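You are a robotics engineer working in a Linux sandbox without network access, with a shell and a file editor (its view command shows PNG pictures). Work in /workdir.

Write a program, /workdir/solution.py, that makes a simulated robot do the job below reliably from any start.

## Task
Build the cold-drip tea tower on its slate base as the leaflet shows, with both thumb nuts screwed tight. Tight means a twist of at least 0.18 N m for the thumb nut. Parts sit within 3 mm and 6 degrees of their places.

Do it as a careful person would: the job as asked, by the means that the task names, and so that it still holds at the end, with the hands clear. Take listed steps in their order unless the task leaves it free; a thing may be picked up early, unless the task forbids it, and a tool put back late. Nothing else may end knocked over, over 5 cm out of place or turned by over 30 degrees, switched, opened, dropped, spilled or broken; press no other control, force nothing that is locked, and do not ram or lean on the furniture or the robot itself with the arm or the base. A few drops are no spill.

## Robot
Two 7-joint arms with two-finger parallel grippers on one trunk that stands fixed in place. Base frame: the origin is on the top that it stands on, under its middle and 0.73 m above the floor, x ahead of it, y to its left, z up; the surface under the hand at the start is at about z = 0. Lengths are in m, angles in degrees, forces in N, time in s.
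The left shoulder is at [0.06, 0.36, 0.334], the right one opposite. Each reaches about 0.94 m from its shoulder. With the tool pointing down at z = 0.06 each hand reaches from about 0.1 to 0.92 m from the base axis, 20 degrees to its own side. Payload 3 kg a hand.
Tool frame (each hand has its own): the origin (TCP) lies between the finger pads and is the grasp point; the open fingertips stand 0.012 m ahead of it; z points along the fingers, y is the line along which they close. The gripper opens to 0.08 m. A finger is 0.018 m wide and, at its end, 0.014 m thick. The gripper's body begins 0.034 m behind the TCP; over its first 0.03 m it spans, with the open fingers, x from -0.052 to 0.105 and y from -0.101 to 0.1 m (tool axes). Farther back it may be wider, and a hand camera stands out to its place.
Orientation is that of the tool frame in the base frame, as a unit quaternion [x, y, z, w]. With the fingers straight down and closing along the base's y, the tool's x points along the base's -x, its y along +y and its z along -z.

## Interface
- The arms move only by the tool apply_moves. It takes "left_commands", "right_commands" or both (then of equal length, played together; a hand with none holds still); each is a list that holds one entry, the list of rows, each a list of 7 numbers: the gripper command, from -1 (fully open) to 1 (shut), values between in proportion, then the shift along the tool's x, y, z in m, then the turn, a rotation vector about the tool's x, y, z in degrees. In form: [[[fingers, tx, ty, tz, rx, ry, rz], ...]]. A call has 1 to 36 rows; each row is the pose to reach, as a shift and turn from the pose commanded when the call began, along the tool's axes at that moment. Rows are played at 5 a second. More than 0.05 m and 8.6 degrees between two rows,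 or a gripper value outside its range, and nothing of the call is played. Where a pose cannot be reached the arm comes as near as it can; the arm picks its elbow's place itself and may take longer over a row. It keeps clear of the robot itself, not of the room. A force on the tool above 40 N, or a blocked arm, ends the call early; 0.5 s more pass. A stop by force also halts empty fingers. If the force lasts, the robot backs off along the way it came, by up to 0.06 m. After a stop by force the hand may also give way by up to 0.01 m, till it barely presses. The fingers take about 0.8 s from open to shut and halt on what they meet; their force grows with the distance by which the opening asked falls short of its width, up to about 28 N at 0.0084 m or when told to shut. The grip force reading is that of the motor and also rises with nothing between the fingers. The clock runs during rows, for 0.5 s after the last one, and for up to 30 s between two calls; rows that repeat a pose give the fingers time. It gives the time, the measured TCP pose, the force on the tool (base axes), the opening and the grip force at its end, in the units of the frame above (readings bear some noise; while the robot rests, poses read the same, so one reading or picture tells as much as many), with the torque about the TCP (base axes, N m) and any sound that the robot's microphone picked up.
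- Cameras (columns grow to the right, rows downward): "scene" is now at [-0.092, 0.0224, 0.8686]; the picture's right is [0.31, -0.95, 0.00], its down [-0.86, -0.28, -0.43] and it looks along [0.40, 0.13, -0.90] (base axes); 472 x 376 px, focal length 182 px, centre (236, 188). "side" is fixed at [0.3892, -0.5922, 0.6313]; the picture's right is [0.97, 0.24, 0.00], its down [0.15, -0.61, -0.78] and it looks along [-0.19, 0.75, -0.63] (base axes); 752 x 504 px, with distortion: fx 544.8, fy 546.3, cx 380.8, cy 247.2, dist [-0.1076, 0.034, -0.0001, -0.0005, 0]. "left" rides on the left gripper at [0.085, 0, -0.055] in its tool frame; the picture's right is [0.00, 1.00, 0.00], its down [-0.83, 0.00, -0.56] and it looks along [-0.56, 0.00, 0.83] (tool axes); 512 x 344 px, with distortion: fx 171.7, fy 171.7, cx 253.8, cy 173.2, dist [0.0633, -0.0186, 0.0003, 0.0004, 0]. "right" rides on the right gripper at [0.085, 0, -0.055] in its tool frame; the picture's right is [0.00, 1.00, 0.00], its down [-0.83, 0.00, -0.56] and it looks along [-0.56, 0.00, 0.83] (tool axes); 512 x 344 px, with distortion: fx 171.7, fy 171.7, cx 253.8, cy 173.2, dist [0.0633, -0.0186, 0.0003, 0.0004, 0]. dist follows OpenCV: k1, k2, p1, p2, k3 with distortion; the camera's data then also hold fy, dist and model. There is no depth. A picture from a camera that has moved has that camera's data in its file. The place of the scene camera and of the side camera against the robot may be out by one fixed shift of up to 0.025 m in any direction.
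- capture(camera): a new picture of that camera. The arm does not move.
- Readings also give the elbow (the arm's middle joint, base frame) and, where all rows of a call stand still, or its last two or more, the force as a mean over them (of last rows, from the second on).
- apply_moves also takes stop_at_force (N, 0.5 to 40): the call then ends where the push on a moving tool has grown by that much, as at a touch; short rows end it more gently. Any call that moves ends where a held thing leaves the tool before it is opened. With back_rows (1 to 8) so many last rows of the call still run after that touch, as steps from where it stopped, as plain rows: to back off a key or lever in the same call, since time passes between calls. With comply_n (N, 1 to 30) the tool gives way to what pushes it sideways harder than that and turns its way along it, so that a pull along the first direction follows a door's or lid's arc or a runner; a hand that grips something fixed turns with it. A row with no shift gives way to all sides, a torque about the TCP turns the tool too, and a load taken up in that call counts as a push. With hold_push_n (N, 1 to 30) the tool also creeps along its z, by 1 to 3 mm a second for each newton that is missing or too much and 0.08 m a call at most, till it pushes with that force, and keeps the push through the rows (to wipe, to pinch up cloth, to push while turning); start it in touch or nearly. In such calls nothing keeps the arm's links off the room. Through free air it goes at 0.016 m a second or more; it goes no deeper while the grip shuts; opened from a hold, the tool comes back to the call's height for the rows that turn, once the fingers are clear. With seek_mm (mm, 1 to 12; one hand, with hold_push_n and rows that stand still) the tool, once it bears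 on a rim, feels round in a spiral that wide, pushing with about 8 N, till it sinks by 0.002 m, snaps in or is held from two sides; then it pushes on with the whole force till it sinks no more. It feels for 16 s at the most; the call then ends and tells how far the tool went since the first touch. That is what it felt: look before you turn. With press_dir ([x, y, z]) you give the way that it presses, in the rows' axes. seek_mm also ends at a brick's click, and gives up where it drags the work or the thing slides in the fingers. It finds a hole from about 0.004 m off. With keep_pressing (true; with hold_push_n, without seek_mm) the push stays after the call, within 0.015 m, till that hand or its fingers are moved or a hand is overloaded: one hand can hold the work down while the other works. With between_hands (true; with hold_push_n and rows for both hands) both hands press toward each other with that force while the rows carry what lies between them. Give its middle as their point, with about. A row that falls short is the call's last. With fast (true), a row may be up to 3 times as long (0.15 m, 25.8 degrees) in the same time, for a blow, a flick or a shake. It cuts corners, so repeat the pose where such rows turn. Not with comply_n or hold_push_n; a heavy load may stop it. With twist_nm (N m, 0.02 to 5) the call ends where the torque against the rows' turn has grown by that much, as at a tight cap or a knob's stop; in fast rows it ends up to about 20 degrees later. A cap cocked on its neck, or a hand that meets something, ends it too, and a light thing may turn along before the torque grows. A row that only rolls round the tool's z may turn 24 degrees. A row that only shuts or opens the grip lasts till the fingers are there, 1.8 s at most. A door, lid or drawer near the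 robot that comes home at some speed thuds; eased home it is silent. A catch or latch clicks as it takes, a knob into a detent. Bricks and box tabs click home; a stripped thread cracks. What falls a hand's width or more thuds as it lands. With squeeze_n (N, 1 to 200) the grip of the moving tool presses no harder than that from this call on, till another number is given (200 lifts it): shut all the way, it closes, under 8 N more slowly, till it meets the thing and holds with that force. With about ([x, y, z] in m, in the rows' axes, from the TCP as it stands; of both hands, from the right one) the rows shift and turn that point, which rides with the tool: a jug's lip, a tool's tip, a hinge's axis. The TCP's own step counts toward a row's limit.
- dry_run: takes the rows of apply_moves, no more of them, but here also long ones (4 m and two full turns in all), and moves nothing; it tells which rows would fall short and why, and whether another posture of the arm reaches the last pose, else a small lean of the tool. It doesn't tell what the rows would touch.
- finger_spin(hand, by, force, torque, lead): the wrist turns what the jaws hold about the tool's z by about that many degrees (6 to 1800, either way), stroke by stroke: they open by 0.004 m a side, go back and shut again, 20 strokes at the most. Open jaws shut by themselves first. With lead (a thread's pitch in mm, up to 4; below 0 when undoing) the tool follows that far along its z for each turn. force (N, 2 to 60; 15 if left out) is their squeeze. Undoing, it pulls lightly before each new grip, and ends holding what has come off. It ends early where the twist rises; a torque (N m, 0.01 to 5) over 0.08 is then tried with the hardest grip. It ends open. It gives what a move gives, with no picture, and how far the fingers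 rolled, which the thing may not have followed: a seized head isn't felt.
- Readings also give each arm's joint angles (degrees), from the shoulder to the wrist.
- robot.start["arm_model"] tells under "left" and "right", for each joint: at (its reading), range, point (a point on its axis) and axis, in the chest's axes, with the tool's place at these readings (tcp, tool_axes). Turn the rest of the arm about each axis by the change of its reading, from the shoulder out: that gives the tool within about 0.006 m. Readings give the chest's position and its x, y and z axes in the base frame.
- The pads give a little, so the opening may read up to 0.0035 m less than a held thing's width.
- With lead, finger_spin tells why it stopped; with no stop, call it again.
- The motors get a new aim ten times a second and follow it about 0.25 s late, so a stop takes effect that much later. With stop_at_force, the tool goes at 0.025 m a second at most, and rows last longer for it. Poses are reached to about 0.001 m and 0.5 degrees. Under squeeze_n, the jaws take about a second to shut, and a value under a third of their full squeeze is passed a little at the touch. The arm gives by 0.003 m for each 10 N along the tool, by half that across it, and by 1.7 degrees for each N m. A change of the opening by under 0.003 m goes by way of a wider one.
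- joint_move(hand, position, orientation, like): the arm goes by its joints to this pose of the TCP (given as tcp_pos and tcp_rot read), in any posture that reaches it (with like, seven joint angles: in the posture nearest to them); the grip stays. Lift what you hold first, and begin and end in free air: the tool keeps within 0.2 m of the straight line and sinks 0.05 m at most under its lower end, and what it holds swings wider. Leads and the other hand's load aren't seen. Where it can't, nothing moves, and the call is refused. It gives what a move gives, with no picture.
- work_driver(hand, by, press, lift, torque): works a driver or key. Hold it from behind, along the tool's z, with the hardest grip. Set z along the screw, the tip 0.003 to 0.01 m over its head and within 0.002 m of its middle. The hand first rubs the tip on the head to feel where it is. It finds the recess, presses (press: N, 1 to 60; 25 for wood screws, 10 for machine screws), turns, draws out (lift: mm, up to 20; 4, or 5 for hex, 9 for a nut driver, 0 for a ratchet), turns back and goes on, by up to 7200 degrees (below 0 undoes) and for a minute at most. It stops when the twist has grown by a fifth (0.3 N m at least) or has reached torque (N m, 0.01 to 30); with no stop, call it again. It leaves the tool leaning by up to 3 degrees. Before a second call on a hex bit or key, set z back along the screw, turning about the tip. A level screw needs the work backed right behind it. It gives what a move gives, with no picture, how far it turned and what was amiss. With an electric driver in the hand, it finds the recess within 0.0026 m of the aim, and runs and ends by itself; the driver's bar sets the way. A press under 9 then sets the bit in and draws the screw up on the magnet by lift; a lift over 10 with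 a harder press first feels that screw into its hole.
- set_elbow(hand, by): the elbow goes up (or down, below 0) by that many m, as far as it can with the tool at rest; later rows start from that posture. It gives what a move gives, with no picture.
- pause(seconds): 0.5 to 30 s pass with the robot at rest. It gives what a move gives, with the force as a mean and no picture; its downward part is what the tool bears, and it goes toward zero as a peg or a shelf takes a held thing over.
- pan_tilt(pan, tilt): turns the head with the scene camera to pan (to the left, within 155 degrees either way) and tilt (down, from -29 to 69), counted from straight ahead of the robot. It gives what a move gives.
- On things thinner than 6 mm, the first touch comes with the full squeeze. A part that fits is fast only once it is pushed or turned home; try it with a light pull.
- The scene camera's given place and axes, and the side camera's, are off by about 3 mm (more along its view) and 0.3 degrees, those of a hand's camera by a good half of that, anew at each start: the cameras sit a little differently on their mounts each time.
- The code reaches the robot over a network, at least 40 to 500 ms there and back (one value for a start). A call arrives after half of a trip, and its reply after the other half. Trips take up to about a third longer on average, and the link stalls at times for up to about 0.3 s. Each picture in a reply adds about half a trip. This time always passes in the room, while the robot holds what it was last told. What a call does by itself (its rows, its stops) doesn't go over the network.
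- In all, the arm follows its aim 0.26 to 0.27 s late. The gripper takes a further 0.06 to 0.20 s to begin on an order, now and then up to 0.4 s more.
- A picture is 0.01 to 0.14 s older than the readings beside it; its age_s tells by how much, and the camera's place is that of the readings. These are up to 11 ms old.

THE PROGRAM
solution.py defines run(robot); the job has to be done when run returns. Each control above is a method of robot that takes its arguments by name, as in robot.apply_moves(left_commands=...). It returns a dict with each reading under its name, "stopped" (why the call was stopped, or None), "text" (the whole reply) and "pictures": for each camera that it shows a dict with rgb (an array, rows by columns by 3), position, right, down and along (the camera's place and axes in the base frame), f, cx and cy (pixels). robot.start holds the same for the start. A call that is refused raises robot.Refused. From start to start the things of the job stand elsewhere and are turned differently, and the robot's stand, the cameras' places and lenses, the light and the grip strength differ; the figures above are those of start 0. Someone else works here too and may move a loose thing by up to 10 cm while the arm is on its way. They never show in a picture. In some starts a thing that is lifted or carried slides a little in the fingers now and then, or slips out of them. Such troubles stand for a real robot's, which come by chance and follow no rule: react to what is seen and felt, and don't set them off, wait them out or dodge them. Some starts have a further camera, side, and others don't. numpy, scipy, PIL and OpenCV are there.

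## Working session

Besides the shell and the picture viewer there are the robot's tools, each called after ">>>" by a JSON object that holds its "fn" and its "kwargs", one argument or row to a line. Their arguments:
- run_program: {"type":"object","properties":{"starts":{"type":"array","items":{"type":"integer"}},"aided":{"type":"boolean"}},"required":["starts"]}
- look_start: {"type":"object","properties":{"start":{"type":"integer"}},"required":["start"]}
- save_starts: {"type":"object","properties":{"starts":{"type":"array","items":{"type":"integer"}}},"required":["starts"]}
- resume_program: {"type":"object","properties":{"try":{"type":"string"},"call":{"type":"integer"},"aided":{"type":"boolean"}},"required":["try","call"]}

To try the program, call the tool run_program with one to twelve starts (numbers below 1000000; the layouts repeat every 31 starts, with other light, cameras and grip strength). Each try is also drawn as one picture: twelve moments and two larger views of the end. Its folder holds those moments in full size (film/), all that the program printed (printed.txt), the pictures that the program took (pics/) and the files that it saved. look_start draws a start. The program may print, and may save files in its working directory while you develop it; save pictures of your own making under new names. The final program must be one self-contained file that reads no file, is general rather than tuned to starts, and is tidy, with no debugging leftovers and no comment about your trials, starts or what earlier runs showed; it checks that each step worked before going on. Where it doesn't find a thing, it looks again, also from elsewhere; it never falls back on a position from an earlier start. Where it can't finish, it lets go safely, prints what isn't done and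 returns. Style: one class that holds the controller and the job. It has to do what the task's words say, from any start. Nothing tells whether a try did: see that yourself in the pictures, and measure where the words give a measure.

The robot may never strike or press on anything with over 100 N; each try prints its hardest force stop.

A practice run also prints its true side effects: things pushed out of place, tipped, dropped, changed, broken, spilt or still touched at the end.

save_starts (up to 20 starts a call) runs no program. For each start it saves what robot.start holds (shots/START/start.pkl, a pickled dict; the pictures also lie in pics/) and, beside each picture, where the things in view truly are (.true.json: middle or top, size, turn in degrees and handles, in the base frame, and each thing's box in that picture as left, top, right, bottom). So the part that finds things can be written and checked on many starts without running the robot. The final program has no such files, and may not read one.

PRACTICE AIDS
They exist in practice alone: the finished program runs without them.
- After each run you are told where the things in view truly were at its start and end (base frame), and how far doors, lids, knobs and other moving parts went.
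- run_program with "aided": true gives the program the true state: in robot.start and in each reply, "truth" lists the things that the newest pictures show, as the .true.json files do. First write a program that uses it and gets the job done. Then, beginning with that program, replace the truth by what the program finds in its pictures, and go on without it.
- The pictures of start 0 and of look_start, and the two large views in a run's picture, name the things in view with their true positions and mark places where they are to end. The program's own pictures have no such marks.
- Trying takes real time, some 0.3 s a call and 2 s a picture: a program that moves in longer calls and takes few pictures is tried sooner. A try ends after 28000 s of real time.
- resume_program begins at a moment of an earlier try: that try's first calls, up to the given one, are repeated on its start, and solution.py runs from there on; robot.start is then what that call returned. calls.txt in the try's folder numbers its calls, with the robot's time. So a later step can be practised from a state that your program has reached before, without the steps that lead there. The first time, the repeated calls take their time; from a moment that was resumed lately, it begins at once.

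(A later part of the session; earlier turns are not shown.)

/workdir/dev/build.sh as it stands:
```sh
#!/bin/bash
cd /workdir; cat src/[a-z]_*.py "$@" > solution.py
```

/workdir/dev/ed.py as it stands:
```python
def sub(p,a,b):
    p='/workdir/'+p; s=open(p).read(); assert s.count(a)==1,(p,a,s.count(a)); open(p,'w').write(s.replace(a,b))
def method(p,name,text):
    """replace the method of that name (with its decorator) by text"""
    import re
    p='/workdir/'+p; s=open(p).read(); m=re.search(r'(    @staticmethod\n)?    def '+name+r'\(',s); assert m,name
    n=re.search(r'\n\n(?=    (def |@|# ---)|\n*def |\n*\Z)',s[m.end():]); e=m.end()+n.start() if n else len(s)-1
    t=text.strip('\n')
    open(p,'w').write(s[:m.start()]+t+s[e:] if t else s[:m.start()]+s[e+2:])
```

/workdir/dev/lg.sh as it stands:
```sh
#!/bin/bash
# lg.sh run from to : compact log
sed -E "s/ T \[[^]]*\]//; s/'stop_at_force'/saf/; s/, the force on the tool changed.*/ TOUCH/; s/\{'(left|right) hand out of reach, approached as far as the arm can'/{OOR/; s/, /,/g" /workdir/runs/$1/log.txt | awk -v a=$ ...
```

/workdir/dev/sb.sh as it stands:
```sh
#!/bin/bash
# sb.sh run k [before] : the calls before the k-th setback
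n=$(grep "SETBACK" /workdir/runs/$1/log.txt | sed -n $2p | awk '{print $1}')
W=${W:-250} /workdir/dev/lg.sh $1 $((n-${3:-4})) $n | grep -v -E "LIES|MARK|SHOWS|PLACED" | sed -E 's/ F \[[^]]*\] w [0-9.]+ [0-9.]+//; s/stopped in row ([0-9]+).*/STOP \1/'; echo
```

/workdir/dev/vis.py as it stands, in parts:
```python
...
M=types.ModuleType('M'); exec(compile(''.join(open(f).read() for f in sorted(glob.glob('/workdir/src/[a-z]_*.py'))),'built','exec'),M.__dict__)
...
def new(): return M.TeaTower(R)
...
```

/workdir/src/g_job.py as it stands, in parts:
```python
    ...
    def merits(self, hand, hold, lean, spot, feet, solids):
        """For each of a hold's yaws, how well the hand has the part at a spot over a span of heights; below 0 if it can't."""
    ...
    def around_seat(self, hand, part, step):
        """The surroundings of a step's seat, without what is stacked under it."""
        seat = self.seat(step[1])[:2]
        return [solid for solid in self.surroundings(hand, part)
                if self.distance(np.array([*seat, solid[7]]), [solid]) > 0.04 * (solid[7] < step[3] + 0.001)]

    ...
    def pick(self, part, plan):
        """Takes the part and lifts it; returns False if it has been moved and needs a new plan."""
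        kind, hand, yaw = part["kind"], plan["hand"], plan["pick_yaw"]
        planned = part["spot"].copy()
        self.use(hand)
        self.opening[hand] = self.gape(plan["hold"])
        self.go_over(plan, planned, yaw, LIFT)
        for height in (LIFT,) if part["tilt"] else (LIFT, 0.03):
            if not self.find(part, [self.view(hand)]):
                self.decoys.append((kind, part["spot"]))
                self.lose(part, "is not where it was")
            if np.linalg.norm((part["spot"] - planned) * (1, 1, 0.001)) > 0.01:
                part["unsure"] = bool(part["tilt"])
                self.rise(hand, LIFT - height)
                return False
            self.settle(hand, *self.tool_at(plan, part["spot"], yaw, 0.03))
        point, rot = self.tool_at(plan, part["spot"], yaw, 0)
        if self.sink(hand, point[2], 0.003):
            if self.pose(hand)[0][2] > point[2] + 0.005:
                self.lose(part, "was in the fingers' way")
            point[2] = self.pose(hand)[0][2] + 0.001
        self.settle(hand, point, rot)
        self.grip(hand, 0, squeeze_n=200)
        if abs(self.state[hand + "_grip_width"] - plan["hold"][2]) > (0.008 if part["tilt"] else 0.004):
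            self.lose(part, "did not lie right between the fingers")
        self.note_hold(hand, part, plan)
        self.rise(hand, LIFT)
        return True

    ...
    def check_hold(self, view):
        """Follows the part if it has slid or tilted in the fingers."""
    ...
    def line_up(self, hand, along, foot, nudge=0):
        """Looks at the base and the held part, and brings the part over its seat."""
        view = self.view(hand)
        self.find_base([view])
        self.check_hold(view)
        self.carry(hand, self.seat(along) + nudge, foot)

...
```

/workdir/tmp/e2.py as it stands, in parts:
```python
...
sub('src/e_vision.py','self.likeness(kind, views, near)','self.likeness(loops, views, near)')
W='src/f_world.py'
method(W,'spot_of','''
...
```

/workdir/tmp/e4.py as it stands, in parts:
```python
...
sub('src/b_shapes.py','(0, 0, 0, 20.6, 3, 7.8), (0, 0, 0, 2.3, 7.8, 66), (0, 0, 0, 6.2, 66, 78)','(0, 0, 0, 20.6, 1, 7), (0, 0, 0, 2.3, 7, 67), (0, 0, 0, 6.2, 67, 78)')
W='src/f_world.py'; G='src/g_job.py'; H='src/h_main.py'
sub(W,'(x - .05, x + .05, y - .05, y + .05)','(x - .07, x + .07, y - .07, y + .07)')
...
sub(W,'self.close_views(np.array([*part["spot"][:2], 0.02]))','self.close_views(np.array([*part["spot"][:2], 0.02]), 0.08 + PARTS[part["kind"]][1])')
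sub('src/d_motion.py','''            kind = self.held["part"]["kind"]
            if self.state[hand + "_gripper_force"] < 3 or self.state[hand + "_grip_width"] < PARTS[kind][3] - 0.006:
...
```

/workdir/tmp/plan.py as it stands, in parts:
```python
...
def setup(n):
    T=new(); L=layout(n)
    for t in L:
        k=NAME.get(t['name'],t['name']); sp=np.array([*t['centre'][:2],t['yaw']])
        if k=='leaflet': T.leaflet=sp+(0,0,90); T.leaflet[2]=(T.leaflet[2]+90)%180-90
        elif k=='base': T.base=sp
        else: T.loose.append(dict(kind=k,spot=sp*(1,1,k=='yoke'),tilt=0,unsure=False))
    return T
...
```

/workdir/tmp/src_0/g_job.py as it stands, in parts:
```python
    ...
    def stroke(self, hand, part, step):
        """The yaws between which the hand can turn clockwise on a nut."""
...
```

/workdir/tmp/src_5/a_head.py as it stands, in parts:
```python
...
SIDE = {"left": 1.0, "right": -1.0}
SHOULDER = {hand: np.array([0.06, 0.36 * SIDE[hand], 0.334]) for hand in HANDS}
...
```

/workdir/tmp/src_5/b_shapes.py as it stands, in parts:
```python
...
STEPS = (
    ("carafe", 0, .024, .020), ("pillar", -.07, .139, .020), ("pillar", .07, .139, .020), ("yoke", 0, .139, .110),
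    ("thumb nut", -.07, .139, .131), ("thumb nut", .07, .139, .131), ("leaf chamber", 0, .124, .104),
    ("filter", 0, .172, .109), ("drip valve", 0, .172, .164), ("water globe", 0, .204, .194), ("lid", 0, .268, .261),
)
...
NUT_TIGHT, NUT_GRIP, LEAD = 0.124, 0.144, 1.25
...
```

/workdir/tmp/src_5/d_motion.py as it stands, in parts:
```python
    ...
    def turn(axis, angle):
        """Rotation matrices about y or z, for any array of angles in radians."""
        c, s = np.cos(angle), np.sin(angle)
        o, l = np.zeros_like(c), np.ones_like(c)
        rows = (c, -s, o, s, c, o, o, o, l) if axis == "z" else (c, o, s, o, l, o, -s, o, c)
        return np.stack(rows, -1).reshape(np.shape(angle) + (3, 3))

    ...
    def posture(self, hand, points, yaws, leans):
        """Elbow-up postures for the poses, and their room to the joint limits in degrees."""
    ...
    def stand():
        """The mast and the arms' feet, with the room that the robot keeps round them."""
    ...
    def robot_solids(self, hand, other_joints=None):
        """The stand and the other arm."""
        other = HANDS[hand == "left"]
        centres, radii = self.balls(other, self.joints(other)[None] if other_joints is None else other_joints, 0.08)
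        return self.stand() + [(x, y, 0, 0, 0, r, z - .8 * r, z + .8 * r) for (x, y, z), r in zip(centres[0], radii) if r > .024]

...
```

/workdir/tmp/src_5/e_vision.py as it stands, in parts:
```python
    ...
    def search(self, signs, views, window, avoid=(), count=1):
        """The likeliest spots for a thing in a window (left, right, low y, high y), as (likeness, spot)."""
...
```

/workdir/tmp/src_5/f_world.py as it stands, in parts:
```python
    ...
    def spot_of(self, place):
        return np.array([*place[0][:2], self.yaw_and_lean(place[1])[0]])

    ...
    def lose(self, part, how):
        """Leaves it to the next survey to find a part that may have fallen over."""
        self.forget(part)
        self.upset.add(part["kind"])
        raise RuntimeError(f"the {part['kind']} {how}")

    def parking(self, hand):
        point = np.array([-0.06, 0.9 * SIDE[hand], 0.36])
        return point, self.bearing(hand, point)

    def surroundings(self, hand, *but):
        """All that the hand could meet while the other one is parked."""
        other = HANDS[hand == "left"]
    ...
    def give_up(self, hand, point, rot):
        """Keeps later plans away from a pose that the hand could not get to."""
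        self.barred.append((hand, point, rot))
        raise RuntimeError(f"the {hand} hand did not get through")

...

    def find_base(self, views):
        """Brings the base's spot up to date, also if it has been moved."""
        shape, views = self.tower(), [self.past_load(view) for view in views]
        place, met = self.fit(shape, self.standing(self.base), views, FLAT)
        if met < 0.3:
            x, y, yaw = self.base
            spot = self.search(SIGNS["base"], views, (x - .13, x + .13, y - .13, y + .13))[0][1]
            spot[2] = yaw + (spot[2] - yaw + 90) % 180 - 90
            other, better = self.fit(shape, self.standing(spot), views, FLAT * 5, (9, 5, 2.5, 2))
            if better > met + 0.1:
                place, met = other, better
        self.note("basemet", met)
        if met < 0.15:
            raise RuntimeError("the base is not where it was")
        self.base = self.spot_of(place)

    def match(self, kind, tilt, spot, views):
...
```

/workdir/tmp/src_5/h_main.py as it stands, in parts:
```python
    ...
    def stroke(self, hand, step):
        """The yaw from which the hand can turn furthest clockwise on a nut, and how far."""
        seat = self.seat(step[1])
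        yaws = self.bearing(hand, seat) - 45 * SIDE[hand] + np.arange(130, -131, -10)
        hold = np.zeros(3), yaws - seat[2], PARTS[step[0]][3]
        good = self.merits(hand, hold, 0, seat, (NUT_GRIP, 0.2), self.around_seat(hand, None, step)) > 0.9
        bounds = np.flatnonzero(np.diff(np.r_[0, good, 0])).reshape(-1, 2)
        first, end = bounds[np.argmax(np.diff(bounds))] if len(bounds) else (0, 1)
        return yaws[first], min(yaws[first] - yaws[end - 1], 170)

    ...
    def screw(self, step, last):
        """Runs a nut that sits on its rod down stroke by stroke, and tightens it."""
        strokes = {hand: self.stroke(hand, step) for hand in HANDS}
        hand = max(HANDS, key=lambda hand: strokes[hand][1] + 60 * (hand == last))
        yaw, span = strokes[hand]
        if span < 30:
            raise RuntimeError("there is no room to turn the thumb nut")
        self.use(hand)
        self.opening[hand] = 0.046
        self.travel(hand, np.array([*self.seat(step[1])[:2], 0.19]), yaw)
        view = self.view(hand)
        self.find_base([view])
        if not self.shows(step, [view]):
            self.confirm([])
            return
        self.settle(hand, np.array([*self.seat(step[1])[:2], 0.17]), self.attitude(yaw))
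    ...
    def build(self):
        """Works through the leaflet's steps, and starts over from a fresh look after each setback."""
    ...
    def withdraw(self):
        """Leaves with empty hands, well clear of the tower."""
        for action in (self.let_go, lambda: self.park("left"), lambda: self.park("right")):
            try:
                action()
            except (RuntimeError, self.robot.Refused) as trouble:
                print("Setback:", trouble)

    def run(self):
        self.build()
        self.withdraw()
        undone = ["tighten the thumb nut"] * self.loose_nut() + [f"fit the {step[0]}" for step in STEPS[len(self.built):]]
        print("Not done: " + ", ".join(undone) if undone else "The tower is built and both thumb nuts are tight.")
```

View /workdir/runs/037_start89/room.png

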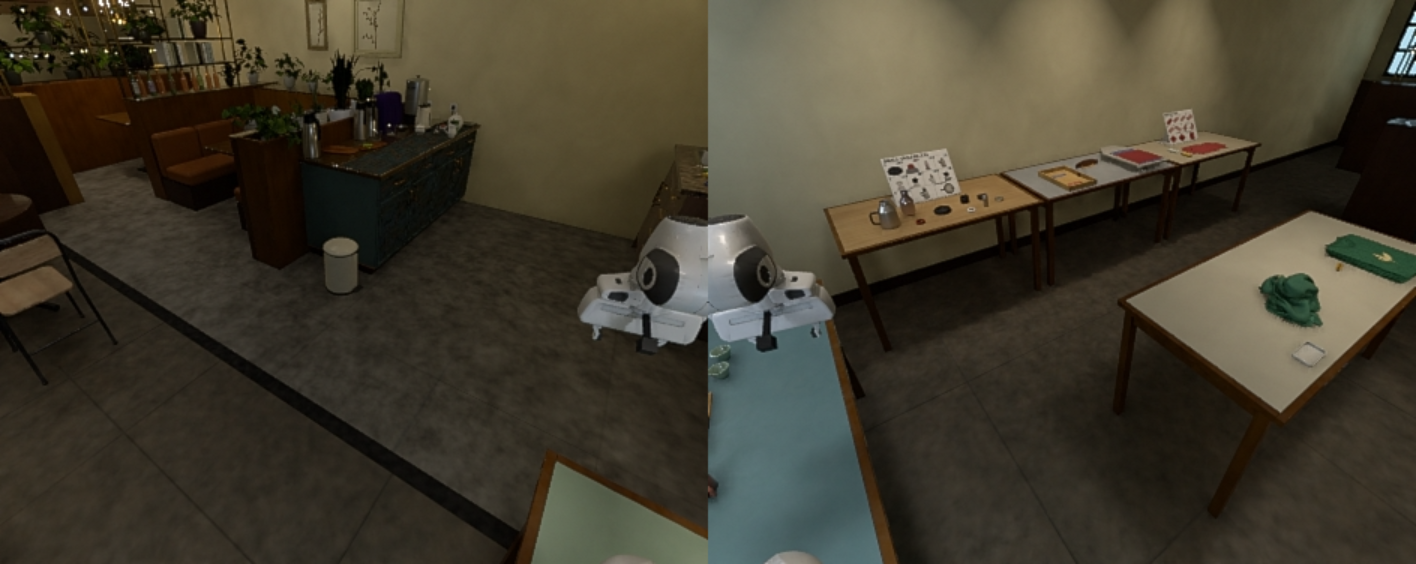

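```bash
cd /workdir && W=210 dev/lg.sh 036_start92 40 78 | sed -E 's/ F \[[^]]*\]//'; cat tmp/p1.txt
```

```text
  40  103.0     r joint_move  p [-59.8,-900.2,360.3] [-102.6,-0.2] w 0.0798 0.1 q [-33,-1,-69,115,-1,66,1]  
  41  105.6     r joint_move  p [-59.7,-900.2,360.3] [-102.6,-0.2] w 0.0798 0.2 q [-33,-1,-69,115,-1,66,1]  
  42  113.5     l 36r  p [424.7,214.8,262.1] [-85.2,7.6] w 0.0799 0.0 q [22,-20,2,150,-8,54,-56]  
  43  117.2     l 16r  p [212.6,58.3,230.7] [-147.4,10.1] w 0.0799 0.0 q [53,-29,15,163,-4,46,-78]  
  43  117.2 LEG [0.2124 0.058  0.2311] -147.4244 10 50 None
  44  118.4     l joint_move  p [212.5,58.0,231.0] [-147.4,10.2] w 0.0799 0.2 q [65,-28,2,163,-13,47,-72]  
  46  122.9     l 18r  p [264.9,39.2,184.5] [-57.6,0.3] w 0.0799 0.1 q [50,-14,8,159,3,35,-3]  
  46  122.9 LEG [0.2654 0.0385 0.185 ] -57.4244 0 16 None
  47  123.8     l joint_move  p [265.1,38.4,184.5] [-57.6,0.3] w 0.0799 0.0 q [56,-13,2,158,1,35,-1]  
  49  128.2     l 18r  p [272.1,94.6,231.7] [32.5,9.9] w 0.0799 0.1 q [42,-28,6,162,17,48,69]  
  49  128.2 LEG [0.27   0.0948 0.2311] 32.5756 10 16 None
  50  129.2     l joint_move  p [270.3,94.8,231.1] [32.5,9.9] w 0.0799 0.1 q [48,-28,0,162,13,48,71]  
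  51  129.2 BASEMET 0.4122
  51  129.2 BASE [0.2429,0.0751,5.9227] err [0.9,-1.9] -0.1 z [0.0,0.139] tilt 0
  51  129.2 CAL left [-0.6,-0.1,-5.9,-1.0,1.1,1.7] err [0.3,-0.4] 0.1 z [0.0,0.139] tilt 0
  51  129.2 TRUTH []
  51  129.2 MARK ===== ('carafe',0,0.024,0.02)
  51  129.2 PLAN right lean -15 yaws 100.0 20.0 relay None at [285.5,343.0] 0
  52  138.4     l 36r  p [226.0,839.6,332.2] [88.0,2.3] w 0.0799 0.0 q [-5,-13,-63,124,-12,64,26]  
  53  141.6     l 13r  p [-61.4,898.2,363.0] [102.9,-0.3] w 0.0799 0.0 q [-14,-13,-85,114,-14,67,10]  
  53  141.6 LEG [-0.06  0.9   0.36] 102.5288 0.0 47 None
  54  143.6     l joint_move  p [-60.1,900.6,360.0] [102.3,0.0] w 0.0799 0.0 q [-51,0,-51,114,0,66,0]  
  55  145.7     l joint_move  p [-59.9,900.6,360.1] [102.3,0.0] w 0.0799 0.0 q [-51,0,-51,114,0,66,0]  
  56  155.0     r 36r  p [344.7,-133.2,216.6] [60.9,-12.0] w 0.0666 0.1 q [48,-26,-12,168,-2,27,-23]  
  57  161.9     r 25r  p [285.5,344.1,178.2] [100.1,-14.8] w 0.0666 0.0 q [42,44,36,91,-24,41,-16]  
  57  161.9 LEG [0.2855 0.343  0.1779] 100.0 -15 59 None
  58  161.9 SEEN carafe 0.012 0.9305 0.7872
  58  161.9 FIND carafe True moved [-2.6,-0.9] err [-1.1,-0.9] z [0.0,0.08] tilt 0
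  59  163.7     r 5r  p [282.4,342.8,107.3] [100.1,-14.8] w 0.0666 0.0 q [44,50,32,91,-27,35,-15]  
  60  163.7 SEEN carafe 0.012 0.8665 0.65
  60  163.7 FIND carafe True moved [-0.1,-0.2] err [-1.2,-1.0] z [0.0,0.08] tilt 0
  61  164.7     r 1r  p [282.4,342.7,107.3] [100.1,-14.8] w 0.0666 0.1 q [44,50,32,91,-27,35,-15]  
  62  167.2     r 10r {saf: 3} p [284.1,342.2,78.6] [100.1,-14.8] w 0.0666 0.0 q [45,53,30,90,-28,32,-15]  
  63  168.0     r 1r  p [284.2,342.1,78.7] [100.1,-14.8] w 0.0666 0.0 q [45,52,30,90,-28,32,-15]  
  64  169.7     r 1r {'squeeze_n': 200} p [284.0,341.9,78.0] [100.1,-14.8] w 0.0471 37.1 q [45,53,30,90,-28,32,-15]  
  66  171.8     r 7r  p [283.2,342.2,179.1] [100.1,-14.8] w 0.0471 36.8 q [41,44,37,91,-25,41,-16]  
  67  174.7     r 32r  p [283.8,342.8,214.5] [100.1,-14.8] w 0.0471 36.5 q [40,41,38,91,-23,44,-17]  {OOR: 'row 3 (row 3: the arm would meet the other arm; short by 0.021 m and 0.0 degrees)'}
  67  174.7 LEG [0.2423 0.0766 0.2429] 26.1403 -15 30 not there
  68  177.0     r 34r  p [283.7,342.8,214.4] [100.1,-14.8] w 0.0471 36.7 q [40,41,38,91,-23,44,-17]  {OOR: 'row 1 (row 1: the arm would meet the other arm; short by 0.015 m and 0.0 degrees)'}
  68  177.0 LEG [0.2423 0.0766 0.2429] 26.1403 -15 32 not there
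  69  182.1     r 22r  p [298.4,-17.5,419.9] [82.7,-0.4] w 0.0471 36.3 q [15,-32,33,132,17,76,-43]  
  69  182.1 LEG [ 0.3009 -0.016   0.424 ] 82.7182 0.0 20 None
  70  183.9     r joint_move  p [301.4,-16.1,423.6] [82.6,0.0] w 0.0471 36.8 q [54,-25,1,131,1,74,-28]  
  71  187.1     r 13r  p [243.8,76.1,243.6] [26.2,-14.9] w 0.0471 37.4 q [42,-11,27,147,-10,32,51]  
  71  187.1 LEG [0.2423 0.0766 0.2429] 26.1403 -15 11 None
  72  188.7     r joint_move  p [242.3,76.5,242.7] [26.2,-14.9] w 0.0471 36.8 q [71,-9,-2,147,-19,33,58]  
  73  188.7 BASEMET 0.8408
  73  188.7 BASE [0.2415,0.0763,6.1298] err [-0.5,-0.7] 0.1 z [0.0,0.139] tilt 0
  73  188.7 HOLD carafe met 0.87 change [0.2,-0.1,-0.8] [0.0,0.4,0.0] err [-0.3,-0.5,-0.3] tilt 0
  73  188.7 SLID 0.0006
  74  189.6     r 1r  p [241.3,76.4,243.4] [26.2,-14.9] w 0.0471 37.5 q [71,-10,-2,147,-19,33,58]  
  75  192.0     r 9r  p [241.8,76.4,110.9] [26.2,-14.9] w 0.0471 37.0 q [68,11,-4,147,-39,14,76]  
  76  192.0 BASEMET 0.1339
  76  192.0 SETBACK the base is not where it was
  76  192.0 MARK recover
  77  194.5     r 9r  p [240.1,76.6,237.9] [26.2,-14.9] w 0.0471 36.8 q [67,-9,2,147,-19,32,58]  
  78  202.7     r 36r  p [261.1,271.7,261.0] [100.0,-15.1] w 0.0471 37.1 q [109,23,-41,108,32,45,-50]  
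6 8 thumb nut 90 [  0.17   0.29 271.09] OK roomr0>0 r-30>90 r-25>0 r0 take -0.59 10s
7 1 thumb nut 180 [  0.21   0.04 232.46] OK r-15>180 r45>90 l-25>0 l0 take 0.71 6s
10 25 thumb nut 90 [  0.26   0.52 227.94] FAIL  take -0.07 3s
12 22 thumb nut 90 [  0.11   0.48 251.24] FAIL  take -4.98 3s
['thumb nut'] 12 of 14
```

```bash
cd /workdir && dev/sb.sh 036_start92 3 12; ls runs/036_start92; grep -h "robot's body" runs/036_*/log.txt | sed -E 's/ F \[[^]]*\] T \[[^]]*\]//; s/\{.*row [0-9]+: the arm would meet//' | cut -c1-170
```

```text
 283  637.8     r 1r  p [239.7,107.8,160.1] [5.8,-0.0] q [69,8,0,137,0,34,63]  
 284  640.0     r 8r {saf: 2} p [238.9,108.0,145.2] [5.8,-0.0] q [69,10,0,138,0,32,63]  
 285  641.3     r 4r {saf: 10} p [239.5,108.1,130.5] [5.8,-0.1] q [69,12,0,138,0,30,63]  
 286  643.1     r 7r {saf: 4} p [238.5,109.1,124.4] [5.8,-0.3] q [70,13,0,137,0,29,64] STOP 6
 286  643.1 LOWERED 0.0001 [0. 0. 0.]
 287  644.2     r 1r  p [238.6,109.1,124.5] [6.0,-0.2] q [69,13,0,137,0,30,63]  
 288  645.6     r 4r  p [238.9,109.1,184.1] [6.0,-0.2] q [69,5,0,136,0,38,63]  
 289  645.6 PLAN right lean -30 yaws 110.0 None relay [array([ 0.44,-0.36, 0.  ]),0,-30,np.float64(130.0)] at [57.8,233.7] 0
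 290  654.0     r 21r  p [59.2,228.5,123.1] [110.1,-30.3] q [52,29,30,134,-36,-6,2]  
 290  654.0 LEG [0.0588 0.2308 0.1209] 110.0 -30 19 None
 291  654.0 SEEN thumb nut 0.012 0.9625 0.8696
 291  654.0 FIND thumb nut True moved [-1.6,-4.5] err [-0.8,0.2] z [0.0,0.021] tilt 0
 292  655.7     r 5r  p [57.0,226.4,49.3] [110.1,-30.2] q [69,37,13,130,-33,-15,1]  
 293  655.7 SEEN thumb nut 0.012 0.9023 0.5797
 293  655.7 FIND thumb nut True moved [0.0,0.2] err [-0.8,0.4] z [0.0,0.021] tilt 0
 294  656.6     r 1r  p [57.0,226.4,49.5] [110.1,-30.2] q [69,37,13,130,-32,-15,1]  
 295  658.2     r 10r {saf: 3} p [57.5,227.4,39.2] [110.1,-30.2] q [70,39,12,130,-32,-16,0] STOP 6
 295  658.2 SETBACK the thumb nut was in the fingers' way

calls.txt
film.png
log.txt
marks.pkl
printed.txt
shots.pkl
solution.py
 295  658.2     r 10r {'stop_at_force': 3} p [57.5, 227.4, 39.2] [110.1, -30.2] w 0.0458 0.0 q [70, 39, 12, 130, -32, -16, 0] stopped in row 6 (right hand): the arm was b
 343  772.9     r 5r  p [56.5, 225.7, 87.7] [110.1, -25.1] w 0.0458 0.2 q [70, 29, 22, 132, 23, -3, -46]   the robot's body; short by 0.011 m and 0.0 degrees)", 'stops so
 344  773.7     r 3r  p [56.5, 225.7, 88.0] [110.1, -25.1] w 0.0458 0.0 q [70, 29, 22, 132, 23, -3, -46]   the robot's body; short by 0.012 m and 0.0 degrees)", 'stops so
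 394  917.7     l 5r  p [52.3, 225.0, 90.4] [-129.9, 55.0] w 0.0459 0.1 q [101, 2, 10, 168, -17, 64, -3]   the robot's body; short by 0.012 m and 0.0 degrees)", 'stops so
 395  918.5     l 3r  p [52.3, 225.0, 90.4] [-130.0, 54.8] w 0.0459 0.1 q [101, 2, 10, 168, -17, 64, -3]   the robot's body; short by 0.013 m and 0.0 degrees)", 'stops so
 421  983.6     r 19r  p [79.5, 210.3, 131.2] [-36.1, 44.4] w 0.0458 0.1 q [66, 21, 17, 128, 76, 34, 50]   the robot's body; short by 0.025 m and 4.0 degrees)", 'stops so
 423  985.5     r 4r  p [69.0, 219.4, 126.0] [-38.1, 44.7] w 0.0458 0.1 q [63, 23, 22, 127, 79, 30, 49]   the robot's body; short by 0.012 m and 2.0 degrees)", 'stops so 
 427  997.9     r 18r  p [73.3, 219.3, 131.3] [-37.2, 44.5] w 0.0458 0.0 q [57, 23, 27, 127, 74, 29, 52]   the robot's body; short by 0.017 m and 3.0 degrees)", 'stops so
 431 1010.2     r 18r  p [68.7, 220.7, 131.2] [-41.0, 44.5] w 0.0458 0.0 q [74, 21, 11, 127, 84, 32, 50]   the robot's body; short by 0.014 m and 1.0 degrees)", 'stops so
```

```bash
cd /workdir && grep "^ 295 " runs/036_start92/log.txt | cut -c1-700; grep -E "PLAN|SETBACK" runs/036_start92/log.txt | cut -c1-170; grep -E "PLAN|SETBACK" runs/03*_start{30,61}/log.txt | grep -E "SETB|at \[(5|6|7)[0-9]\.[0-9], 2" | cut -c1-200
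```

```text
 295  658.2     r 10r {'stop_at_force': 3} p [57.5, 227.4, 39.2] [110.1, -30.2] F [0.2, 0.2, 0.0] T [0.02, 0.02, 0.03] w 0.0458 0.0 q [70, 39, 12, 130, -32, -16, 0] stopped in row 6 (right hand): the arm was blocked (arm near the robot's body); the commanded p {'stops so far': 1}
 295  658.2 SETBACK the thumb nut was in the fingers' way
 295  658.2 MARK recover
  51  129.2 PLAN right lean -15 yaws 100.0 20.0 relay None at [285.5, 343.0] 0
  76  192.0 SETBACK the base is not where it was
 125  326.7 PLAN right lean -15 yaws 100.0 20.0 relay None at [282.5, 341.9] 0
 146  367.3 SETBACK the base is not where it was
 188  491.4 PLAN right lean -15 yaws 100.0 20.0 relay None at [281.9, 339.9] 0
 213  538.1 PLAN right lean 15 yaws 50.0 0.0 relay None at [188.2, -65.1] 0
 239  573.8 PLAN right lean 0 yaws 70.0 0.0 relay None at [262.9, 186.9] 0
 265  610.9 PLAN right lean 0 yaws 0.0 0.0 relay None at [438.7, 325.6] 0
 289  645.6 PLAN right lean -30 yaws 110.0 None relay [array([ 0.44, -0.36,  0.  ]), 0, -30, np.float64(130.0)] at [57.8, 233.7] 0
 295  658.2 SETBACK the thumb nut was in the fingers' way
 339  763.2 PLAN right lean -25 yaws 110.0 None relay [array([0.22, 0.24, 0.  ]), 0, -25, np.float64(190.0)] at [56.4, 229.2] 0
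 344  773.7 SETBACK the right hand did not get through
 384  874.9 PLAN left lean 55 yaws 230.0 None relay [array([0.4 , 0.24, 0.  ]), 0, 55, np.float64(80.0)] at [56.2, 228.8] 0
 395  918.5 SETBACK the left hand did not get through
 420  977.3 PLAN right lean 45 yaws 320.0 None relay [array([0.22, 0.24, 0.  ]), 0, 45, np.float64(20.0)] at [56.7, 228.6] 0
 432 1011.4 SETBACK the right hand did not get through
 464 1087.6 PLAN left lean 50 yaws 280.0 None relay [array([0.3 , 0.28, 0.  ]), 0, 50, np.float64(30.0)] at [56.7, 228.6] 0
 486 1151.9 PLAN right lean 0 yaws 340.0 70.0 relay None at [341.8, -62.3] 0
 573 1397.3 PLAN right lean 0 yaws 80.0 50.0 relay None at [300.0, 280.0] 0
 646 1632.3 PLAN left lean 45 yaws 30.0 None relay [array([ 0.32, -0.1 ,  0.  ]), 0, 45, np.float64(230.0)] at [230.3, 470.7] 0
 668 1688.0 PLAN right lean 0 yaws 30.0 30.0 relay None at [320.0, -100.0] 0
 697 1743.8 PLAN right lean 0 yaws 20.0 60.0 relay None at [482.0, 148.3] 0
 721 1776.1 PLAN left lean 15 yaws 260.0 300.0 relay None at [357.9, -254.9] 0
 748 1834.5 PLAN right lean 0 yaws 30.0 60.0 relay None at [459.1, -166.8] 0
 775 1887.1 PLAN right lean 0 yaws 0.0 60.0 relay None at [458.8, -55.9] 0
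runs/030_start61/log.txt: 159  344.7 PLAN right lean -25 yaws 110.0 140.0 relay None at [58.7, 225.0] 0
runs/030_start61/log.txt: 164  361.7 SETBACK the right hand did not get through: not there
runs/030_start61/log.txt: 190  442.6 SETBACK the thumb nut is out of reach
runs/030_start61/log.txt: 216  516.8 SETBACK the thumb nut is out of reach
runs/030_start61/log.txt: 242  592.6 SETBACK the thumb nut is out of reach
runs/030_start61/log.txt: 268  667.3 SETBACK the thumb nut is out of reach
runs/030_start61/log.txt: 294  742.7 SETBACK the thumb nut is out of reach
runs/030_start61/log.txt: 320  818.1 SETBACK the thumb nut is out of reachgrep: runs/03*_start30/log.txt: No such file or directory
```

```bash
cd /workdir && python3 - <<'E'
import sys; sys.path[:0]=['dev']
from ed import *
method('src/f_world.py','parking','''
    def parking(self, hand):
        """Where the idle hand waits: so far round that its shoulder's housing is turned away from the work."""
        yaw = 128 * SIDE[hand]
        return SHOULDER[hand] + self.turn("z", np.radians(yaw)) @ (0.64, 0, 0.02), yaw
''')
sub('src/d_motion.py','''        """The stand and the other arm."""''','''        """The stand and the other arm, with the room that the robot keeps round it."""''')
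sub('src/d_motion.py','''        return self.stand() + [(x, y, 0, 0, 0, r, z - .8 * r, z + .8 * r) for (x, y, z), r in zip(centres[0], radii) if r > .024]''',
'''        return self.stand() + [(x, y, 0, 0, 0, r, z - .8 * r, z + .8 * r) for (x, y, z), r in zip(centres[0], radii + .008) if r > .032]''')
sub('src/g_job.py','''                self.lose(part, "was in the fingers' way")''','''                self.barred.append((hand, point, rot))
                self.lose(part, "was in the fingers' way")''')
E
cat dev/m_drop3.py; cat > tmp/t.py <<'E'
import sys; sys.path[:0]=['dev','tmp']
from vis import *
from plan import setup
T=new(); p,y=T.parking('left'); print(p,np.degrees(T.posture('left',p[None],np.array([y]),np.zeros(1))[0]))
for n in range(31):
    T=setup(n); T.built=list(M.STEPS[:5]); T.loose=[p for p in T.loose if p['kind'] not in('carafe','pillar','yoke')]
    print(n,[[int(T.stroke(h,M.STEPS[k])[1]) for h in M.HANDS] for k in (4,5)],end='; ')
E
OMP_NUM_THREADS=1 python3 tmp/t.py
```

```text
class Main(Dev):
    def drop(s, part, rng):
        kind = part['kind']
        for _ in range(2):
            best = None
            for h in HANDS:
                S = s.surroundings(h, part)
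                for lean in (-25, -15, 0):
                    hold = s.holds(kind, lean)[0]
                    m, y = s.stance(h, hold, lean, part['spot'], (0, LIFT), S)
                    if best is None or m > best[0] + .25: best = (m, dict(hand=h, lean=lean, hold=hold, pick_yaw=y, put_yaw=0, relay=None))
            if best[0] < .3: raise RuntimeError('no room')
            plan = best[1]; h = plan['hand']
            if s.pick(part, plan): break
        S = s.surroundings(h, part)
        spots = np.stack(np.meshgrid(np.arange(.2, .47, .02), np.arange(-.27, .45, .02), 0.0), -1).reshape(-1, 3)
        space = s.distance(spots + .01 * UP, S); lean = 88.0; z = float(rng.choice([.1, .13, .16])); go = None
        for i in np.argsort(-space)[:60]:
            m, y = s.stance(h, (np.zeros(3), ALL_ROUND, .06), lean, spots[i], (z, .22), S)
            if m > .5: go = spots[i], y; break
        if go is None: raise RuntimeError('no spot')
        s.travel(h, go[0] + .22 * UP, go[1], lean); s.slide(h, go[0] + z * UP); s.release(h); s.grip(h, .08); s.say('DROP', kind, lean - plan['lean'], z, s.state.get('heard')); s.rise(h, .25 - z)
        s.view_from(h, go[0] + (-.03, 0, .35), s.bearing(h, go[0]), 20, go[0]); t = s.true(kind, go[0])
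        if t is None: return True
        s.say('LANDED', t['name'], t['centre'], t['tilt']); part['spot'] = np.array(t['centre']) * (1, 1, 0)
        return t['tilt'] > 3
    def right(s, kind):
        for _ in range(7):
            try:
                if s.missing(kind): s.take_bearings()
                if s.missing(kind): return
                part = [p for p in s.loose if p['kind'] == kind][0]
                if part['unsure']: s.examine(part)
                if not part['tilt']: return
                plan = s.plan_relay(part, HANDS)[1]
                if plan is None: part, plan = s.make_room(part)
                s.note('plan', None, part, plan)
                if s.pick(part, plan): s.set_down(plan['relay'])
            except RuntimeError as e:
                s.say('SETBACK', e); s.take_bearings()
    def main(s):
        s.take_bearings()
        rng = np.random.default_rng(int(abs(s.base[0]) * 1e4))
        for kind in ('drip valve', 'leaf chamber', 'lid'):
            for rep in range(4):
                part = [p for p in s.loose if p['kind'] == kind]
                if not part: break
                try: fell = s.drop(part[0], rng)
                except RuntimeError as e:
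                    s.say('SKIP', kind, e); s.take_bearings(); continue
                if fell:
                    s.forget(part[0]); s.upset.add(kind); s.right(kind); break
[-0.33  0.86  0.35] [[-128.     15.36    0.     94.95   -0.     69.7    -0.  ]]
0 [[0, 170], [170, 170]]; 1 [[170, 170], [0, 170]]; 2 [[170, 170], [170, 170]]; 3 [[170, 170], [0, 170]]; 4 [[170, 170], [170, 0]]; 5 [[0, 170], [170, 170]]; 6 [[170, 170], [170, 170]]; 7 [[170, 170], [170, 170]]; 8 [[170, 170], [170, 170]]; 9 [[170, 170], [170, 0]]; 10 [[170, 170], [0, 170]]; 11 [[170, 170], [170, 0]]; 12 [[170, 170], [170, 170]]; 13 [[0, 170], [0, 170]]; 14 [[170, 170], [0, 170]]; 15 [[170, 170], [0, 170]]; 16 [[0, 170], [170, 170]]; 17 [[0, 170], [0, 170]]; 18 [[170, 170], [170, 170]]; 19 [[170, 170], [0, 170]]; 20 [[0, 170], [170, 170]]; 21 [[170, 0], [170, 170]]; 22 [[0, 170], [0, 170]]; 23 [[170, 0], [170, 170]]; 24 [[0, 170], [170, 170]]; 25 [[0, 170], [170, 170]]; 26 [[0, 170], [170, 170]]; 27 [[0, 170], [0, 100]]; 28 [[0, 170], [170, 170]]; 29 [[0, 170], [170, 170]]; 30 [[0, 170], [170, 170]]; 
```

```bash
cd /workdir && cat > tmp/bm.py <<'E'
import glob,re,numpy as np,collections
D=collections.defaultdict(list)
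for f in sorted(glob.glob('runs/03[06]_*/log.txt')):
    tag='';step='';first=True
    for l in open(f):
        w=l.split()
        if len(w)<3: continue
        if w[2]=='PIC': tag=w[-1]
        if w[2]=='MARK': first=True; step=re.sub(r"[^a-z ]","",l.split('MARK')[1]).strip()
        if w[2]=='BASEMET':
            k=tag if tag!='line_up' else ('high ' if first else 'low ')+step
            if tag=='line_up': first=False
            D[k].append(float(w[3]))
        if w[2]=='SHOWS': D['shows '+tag+' '+w[3]].append(float(re.search(r' ([01]\.\d+) ',l[15:])[1]))
for k in sorted(D): print(k,len(D[k]),np.sort(D[k])[:5].round(2),np.median(D[k]).round(2))
E
python3 tmp/bm.py
```

```text
high carafe 26 [0.81 0.82 0.82 0.84 0.84] 0.9
high drip valve 22 [0.53 0.53 0.6  0.61 0.62] 0.67
high filter 18 [0.61 0.61 0.63 0.64 0.64] 0.65
high leaf chamber 18 [0.62 0.64 0.64 0.65 0.67] 0.7
high lid 18 [0.45 0.46 0.52 0.56 0.56] 0.57
high pillar 48 [0.42 0.45 0.46 0.47 0.48] 0.56
high thumb nut 40 [0.54 0.59 0.6  0.6  0.61] 0.67
high water globe 17 [0.58 0.61 0.62 0.63 0.65] 0.68
high yoke 22 [0.61 0.63 0.63 0.63 0.63] 0.66
low carafe 26 [0.11 0.13 0.16 0.63 0.63] 0.76
low drip valve 122 [0.54 0.55 0.62 0.63 0.64] 0.73
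low filter 18 [0.62 0.62 0.63 0.64 0.64] 0.65
low leaf chamber 59 [0.58 0.6  0.61 0.64 0.65] 0.69
low lid 39 [0.43 0.5  0.5  0.5  0.51] 0.55
low pillar 113 [0.44 0.45 0.45 0.45 0.45] 0.51
low thumb nut 88 [0.48 0.5  0.51 0.51 0.51] 0.66
low water globe 17 [0.62 0.63 0.63 0.64 0.65] 0.66
low yoke 53 [0.58 0.59 0.6  0.6  0.61] 0.66
screw 39 [0.61 0.63 0.64 0.64 0.64] 0.73
shows add carafe 24 [0.61 0.66 0.67 0.68 0.71] 0.81
shows add drip 17 [0.27 0.44 0.47 0.51 0.54] 0.59
shows add leaf 18 [0.38 0.4  0.43 0.43 0.45] 0.47
shows add lid 17 [0.6  0.7  0.7  0.7  0.72] 0.75
shows add pillar 46 [0.73 0.77 0.77 0.77 0.78] 0.88
shows add thumb 40 [0.65 0.68 0.71 0.73 0.73] 0.82
shows add water 17 [0.71 0.72 0.77 0.78 0.79] 0.82
shows add yoke 22 [0.68 0.69 0.7  0.7  0.73] 0.8
shows screw thumb 39 [0.79 0.81 0.82 0.83 0.84] 0.9
shows view_from drip 1 [0.57] 0.57
view_from 49 [0.39 0.4  0.41 0.41 0.41] 0.64
```

```bash
cd /workdir && python3 - <<'E'
import sys; sys.path[:0]=['dev']
from ed import *
sub('src/f_world.py','''    def find_base(self, views):
        """Brings the base's spot up to date, also if it has been moved."""''','''    def find_base(self, views, close=False):
        """Brings the base's spot up to date, also if it has been moved; from close up, the hand may hide it."""''')
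sub('src/f_world.py','''        if met < 0.15:
            raise RuntimeError("the base is not where it was")
        self.base = self.spot_of(place)
''','''        if met > 0.2:
            self.base = self.spot_of(place)
        elif not close:
            raise RuntimeError("the base is not where it was")
''')
sub('src/g_job.py','''        self.find_base([view])
        self.check_hold(view)''','''        self.find_base([view], close=foot < 0.1)
        self.check_hold(view)''')
sub('src/h_main.py','''        good = self.merits(hand, hold, 0, seat, (NUT_GRIP, 0.2), self.around_seat(hand, None, step)) > 0.9
''','''        merits = self.merits(hand, hold, 0, seat, (NUT_GRIP, 0.2), self.around_seat(hand, None, step))
        good = merits > np.clip(np.median(merits), 0.2, 0.9)
''')
sub('src/h_main.py','''        if span < 30:
''','''        if span < 30:
            self.barred.clear()
''')
sub('src/h_main.py','''        self.build()
        self.withdraw()
''','''        try:
            self.build()
        finally:
            self.withdraw()
''')
E
export OMP_NUM_THREADS=1; python3 tmp/t.py; (timeout 550 python3 tmp/kin.py 27 13 24 30 26 21 10 0 > tmp/p1.txt 2>&1 &); timeout 500 python3 tmp/kin.py 7 6 22 28 1 2 3 4; sleep 5; cat tmp/p1.txt
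```

```text
[-0.33  0.86  0.35] [[-128.     15.36    0.     94.95   -0.     69.7    -0.  ]]
0 [[0, 170], [170, 170]]; 1 [[170, 170], [0, 170]]; 2 [[170, 170], [170, 170]]; 3 [[170, 170], [0, 170]]; 4 [[170, 170], [170, 0]]; 5 [[0, 170], [170, 170]]; 6 [[170, 170], [170, 170]]; 7 [[170, 170], [170, 170]]; 8 [[170, 170], [170, 170]]; 9 [[170, 170], [170, 0]]; 10 [[170, 170], [0, 170]]; 11 [[170, 170], [170, 0]]; 12 [[170, 170], [170, 170]]; 13 [[0, 170], [0, 170]]; 14 [[170, 170], [0, 170]]; 15 [[170, 170], [0, 170]]; 16 [[30, 170], [170, 170]]; 17 [[0, 170], [0, 170]]; 18 [[170, 170], [170, 170]]; 19 [[170, 170], [0, 170]]; 20 [[0, 170], [170, 170]]; 21 [[170, 0], [170, 170]]; 22 [[0, 170], [0, 170]]; 23 [[170, 0], [170, 170]]; 24 [[0, 170], [170, 170]]; 25 [[0, 170], [170, 170]]; 26 [[0, 170], [170, 170]]; 27 [[0, 170], [0, 100]]; 28 [[0, 170], [170, 170]]; 29 [[10, 170], [170, 170]]; 30 [[0, 170], [170, 170]]; 7  cara:l pill:r pill:l15 yoke:r nut:r nut:l15 cham:l60>l filt:l valv:l glob:l lid:l-30 16s
6  cara:r pill:r pill:l yoke:r nut:l nut:l-25 cham:r filt:l valv:r15 glob:l lid:l-25 21s
22  cara:l45>r pill:r pill:r yoke:r nut:l50>r nut:l15 cham:r-35 filt:l15 valv:r glob:r lid:l15 22s
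28  pill:r pill:r yoke:l nut:r nut:l cham:l15 filt:r15 valv:r glob:r lid:r 6s
1  cara:r-15 pill:r pill:l15 yoke:l45>r nut:r-15 nut:l15 cham:r filt:r-15 valv:l glob:l lid:r 19s
2  cara:l60>l pill:r pill:r15 yoke:r nut:r nut:r cham:r filt:l valv:r glob:l lid:l 11s
3  cara:l35>r pill:r pill:r yoke:l15 nut:l nut:r cham:r filt:r valv:r glob:r lid:r 9s
4  cara:r pill:l pill:r15 yoke:r nut:l nut:r15 cham:r filt:l valv:l glob:r lid:l 13s
27  cara:l45>r pill:r pill:l55>r yoke:l35 nut:l25 nut:r cham:l-30 filt:r valv:r15 glob:r lid:r15 17s
13  cara:r-15 pill:r15 pill:r yoke:l25 nut:l45>r nut:l15 cham:l-30 filt:r valv:r glob:r lid:l15 15s
24  cara:r pill:r pill:r yoke:r nut:r nut:l55>r cham:r-15 filt:r valv:l glob:r lid:l 13s
30  cara:r-15 pill:r15 pill:r yoke:r nut:r-25>r nut:r cham:l45>r filt:r valv:l15 glob:r lid:r 15s
26  cara:r pill:l60>r pill:r yoke:l nut:r-25 nut:l-25 cham:r filt:r valv:l glob:r lid:r 21s
21  cara:r pill:l15 pill:r yoke:r nut:l nut:r cham:r filt:l valv:l-25 glob:l lid:l 13s
10  cara:r-25 pill:l pill:r25 yoke:r nut:r nut:r cham:l45 nw161 nw161 nw161>r filt:l15 valv:r glob:l lid:l15 27s
```

```bash
cd /workdir && cat tmp/p1.txt | tail -1; sed "s/for kind in ('drip valve', 'leaf chamber', 'lid'):/for kind in ('thumb nut', 'thumb nut'):/; s/part = \[p for p in s.loose if p\['kind'\] == kind\]\[0\]/part = [p for p in s.loose if p['kind'] == kind][-1]/; s/rng.choice(\[.1, .13, .16\])/rng.choice([.07, .09])/" dev/m_drop3.py > dev/m_drop4.py; dev/build.sh dev/harness.py dev/m_drop4.py
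```

```text
10  cara:r-25 pill:l pill:r25 yoke:r nut:r nut:r cham:l45 nw161 nw161 nw161>r filt:l15 valv:r glob:l lid:l15 27s
```

>>> {"fn": "run_program", "kwargs": {
  "starts": [75,89,5],
  "aided": true
}}

```text
start 75: the program ran to its end; ended at 815 s after 278 calls; force stops 0; side effects: none; picture: runs/038_start75/film.png
truly, at the start (base frame, m): slate base middle [0.29, 0.198, 0.07], turned -84.0 degrees; carafe middle [0.365, 0.375, 0.04], turned -61.0 degrees; pillar middle [0.096, 0.167, 0.045], turned 81.0 degrees; pillar middle [0.493, 0.143, 0.045], turned 130.0 degrees; yoke middle [0.484, 0.388, 0.007], turned -93.0 degrees; leaf chamber middle [0.19, 0.561, 0.034], turned 34.0 degrees; filter middle [0.458, 0.206, 0.039], turned -156.0 degrees; drip valve middle [0.325, 0.009, 0.02], turned 35.0 degrees; water globe middle [0.463, -0.131, 0.037], turned -23.0 degrees; globe lid middle [0.245, -0.144, 0.014], turned 39.0 degrees; thumb nut middle [0.229, 0.462, 0.011], turned -33.0 degrees; thumb nut middle [0.191, -0.048, 0.011], turned 43.0 degrees; leaflet middle [0.644, 0.187, 0.133], turned -91.0 degrees
truly, at the end (base frame, m): slate base middle [0.29, 0.198, 0.07], turned -84.0 degrees; carafe middle [0.365, 0.375, 0.04], turned -61.0 degrees; pillar middle [0.096, 0.167, 0.045], turned 81.0 degrees; pillar middle [0.493, 0.143, 0.045], turned 130.0 degrees; yoke middle [0.484, 0.388, 0.007], turned -93.0 degrees; leaf chamber middle [0.19, 0.561, 0.034], turned 34.0 degrees; filter middle [0.458, 0.206, 0.039], turned -156.0 degrees; drip valve middle [0.325, 0.009, 0.02], turned 35.0 degrees; water globe middle [0.463, -0.131, 0.037], turned -23.0 degrees; globe lid middle [0.245, -0.144, 0.014],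 turned 39.0 degrees; thumb nut middle [0.229, 0.462, 0.011], turned -33.0 degrees; thumb nut middle [0.354, -0.26, 0.011], turned -116.0 degrees
built 0 cpu 19

start 89: the program ran to its end; ended at 638 s after 261 calls; force stops 0; side effects: none; picture: runs/038_start89/film.png
truly, at the start (base frame, m): slate base middle [0.264, 0.238, 0.07], turned 172.0 degrees; carafe middle [0.212, 0.5, 0.04], turned -94.0 degrees; pillar middle [0.214, 0.398, 0.045], turned 5.0 degrees; pillar middle [0.466, 0.197, 0.045], turned 65.0 degrees; yoke middle [0.417, 0.438, 0.007], turned -86.0 degrees; leaf chamber middle [0.272, 0.592, 0.034], turned 179.0 degrees; filter middle [0.318, 0.036, 0.039], turned -98.0 degrees; drip valve middle [0.475, -0.053, 0.02], turned 87.0 degrees; water globe middle [0.456, 0.033, 0.037], turned 81.0 degrees; globe lid middle [0.357, -0.193, 0.014], turned -150.0 degrees; thumb nut middle [0.336, 0.429, 0.011], turned -26.0 degrees; thumb nut middle [0.228, 0.037, 0.011], turned 73.0 degrees; leaflet middle [0.64, 0.19, 0.133], turned -93.0 degrees
truly, at the end (base frame, m): slate base middle [0.264, 0.238, 0.07], turned 172.0 degrees; carafe middle [0.212, 0.5, 0.04], turned -94.0 degrees; pillar middle [0.214, 0.398, 0.045], turned 5.0 degrees; pillar middle [0.466, 0.197, 0.045], turned 65.0 degrees; yoke middle [0.417, 0.438, 0.007], turned -86.0 degrees; leaf chamber middle [0.272, 0.592, 0.034], turned 179.0 degrees; filter middle [0.318, 0.036, 0.039], turned -98.0 degrees; drip valve middle [0.475, -0.053, 0.02], turned 87.0 degrees; water globe middle [0.456, 0.033, 0.037], turned 81.0 degrees; globe lid middle [0.357, -0.193, 0.014], turned -150.0 degrees; thumb nut middle [0.204, -0.104, 0.011],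 turned -104.0 degrees; thumb nut middle [0.226, -0.238, 0.011], turned -116.0 degrees
built 0 cpu 18

start 5: the program ran to its end; ended at 724 s after 264 calls; force stops 0; side effects: none; picture: runs/038_start5/film.png
truly, at the start (base frame, m): slate base middle [0.325, 0.18, 0.07], turned -90.0 degrees; carafe middle [0.178, 0.58, 0.04], turned -117.0 degrees; pillar middle [0.269, 0.421, 0.045], turned 95.0 degrees; pillar middle [0.321, 0.01, 0.045], turned 76.0 degrees; yoke middle [0.479, 0.167, 0.007], turned -88.0 degrees; leaf chamber middle [0.455, 0.339, 0.034], turned 23.0 degrees; filter middle [0.313, -0.113, 0.039], turned -13.0 degrees; drip valve middle [0.138, 0.0, 0.02], turned -66.0 degrees; water globe middle [0.21, 0.099, 0.037], turned 86.0 degrees; globe lid middle [0.394, -0.09, 0.014], turned 36.0 degrees; thumb nut middle [0.329, 0.433, 0.011], turned -140.0 degrees; thumb nut middle [0.472, -0.026, 0.011], turned -72.0 degrees; leaflet middle [0.641, 0.144, 0.133], turned -90.0 degrees
truly, at the end (base frame, m): slate base middle [0.325, 0.18, 0.07], turned -90.0 degrees; carafe middle [0.178, 0.58, 0.04], turned -117.0 degrees; pillar middle [0.269, 0.421, 0.045], turned 95.0 degrees; pillar middle [0.321, 0.01, 0.045], turned 76.0 degrees; yoke middle [0.479, 0.167, 0.007], turned -88.0 degrees; leaf chamber middle [0.455, 0.339, 0.034], turned 23.0 degrees; filter middle [0.313, -0.113, 0.039], turned -13.0 degrees; drip valve middle [0.138, 0.0, 0.02], turned -66.0 degrees; water globe middle [0.21, 0.099, 0.037], turned 86.0 degrees; globe lid middle [0.394, -0.09, 0.014], turned 36.0 degrees; thumb nut middle [0.456, -0.203, 0.011], turned 62.0 degrees; thumb nut middle [0.264, -0.277, 0.011], turned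 -75.0 degrees
built 0 cpu 20
```

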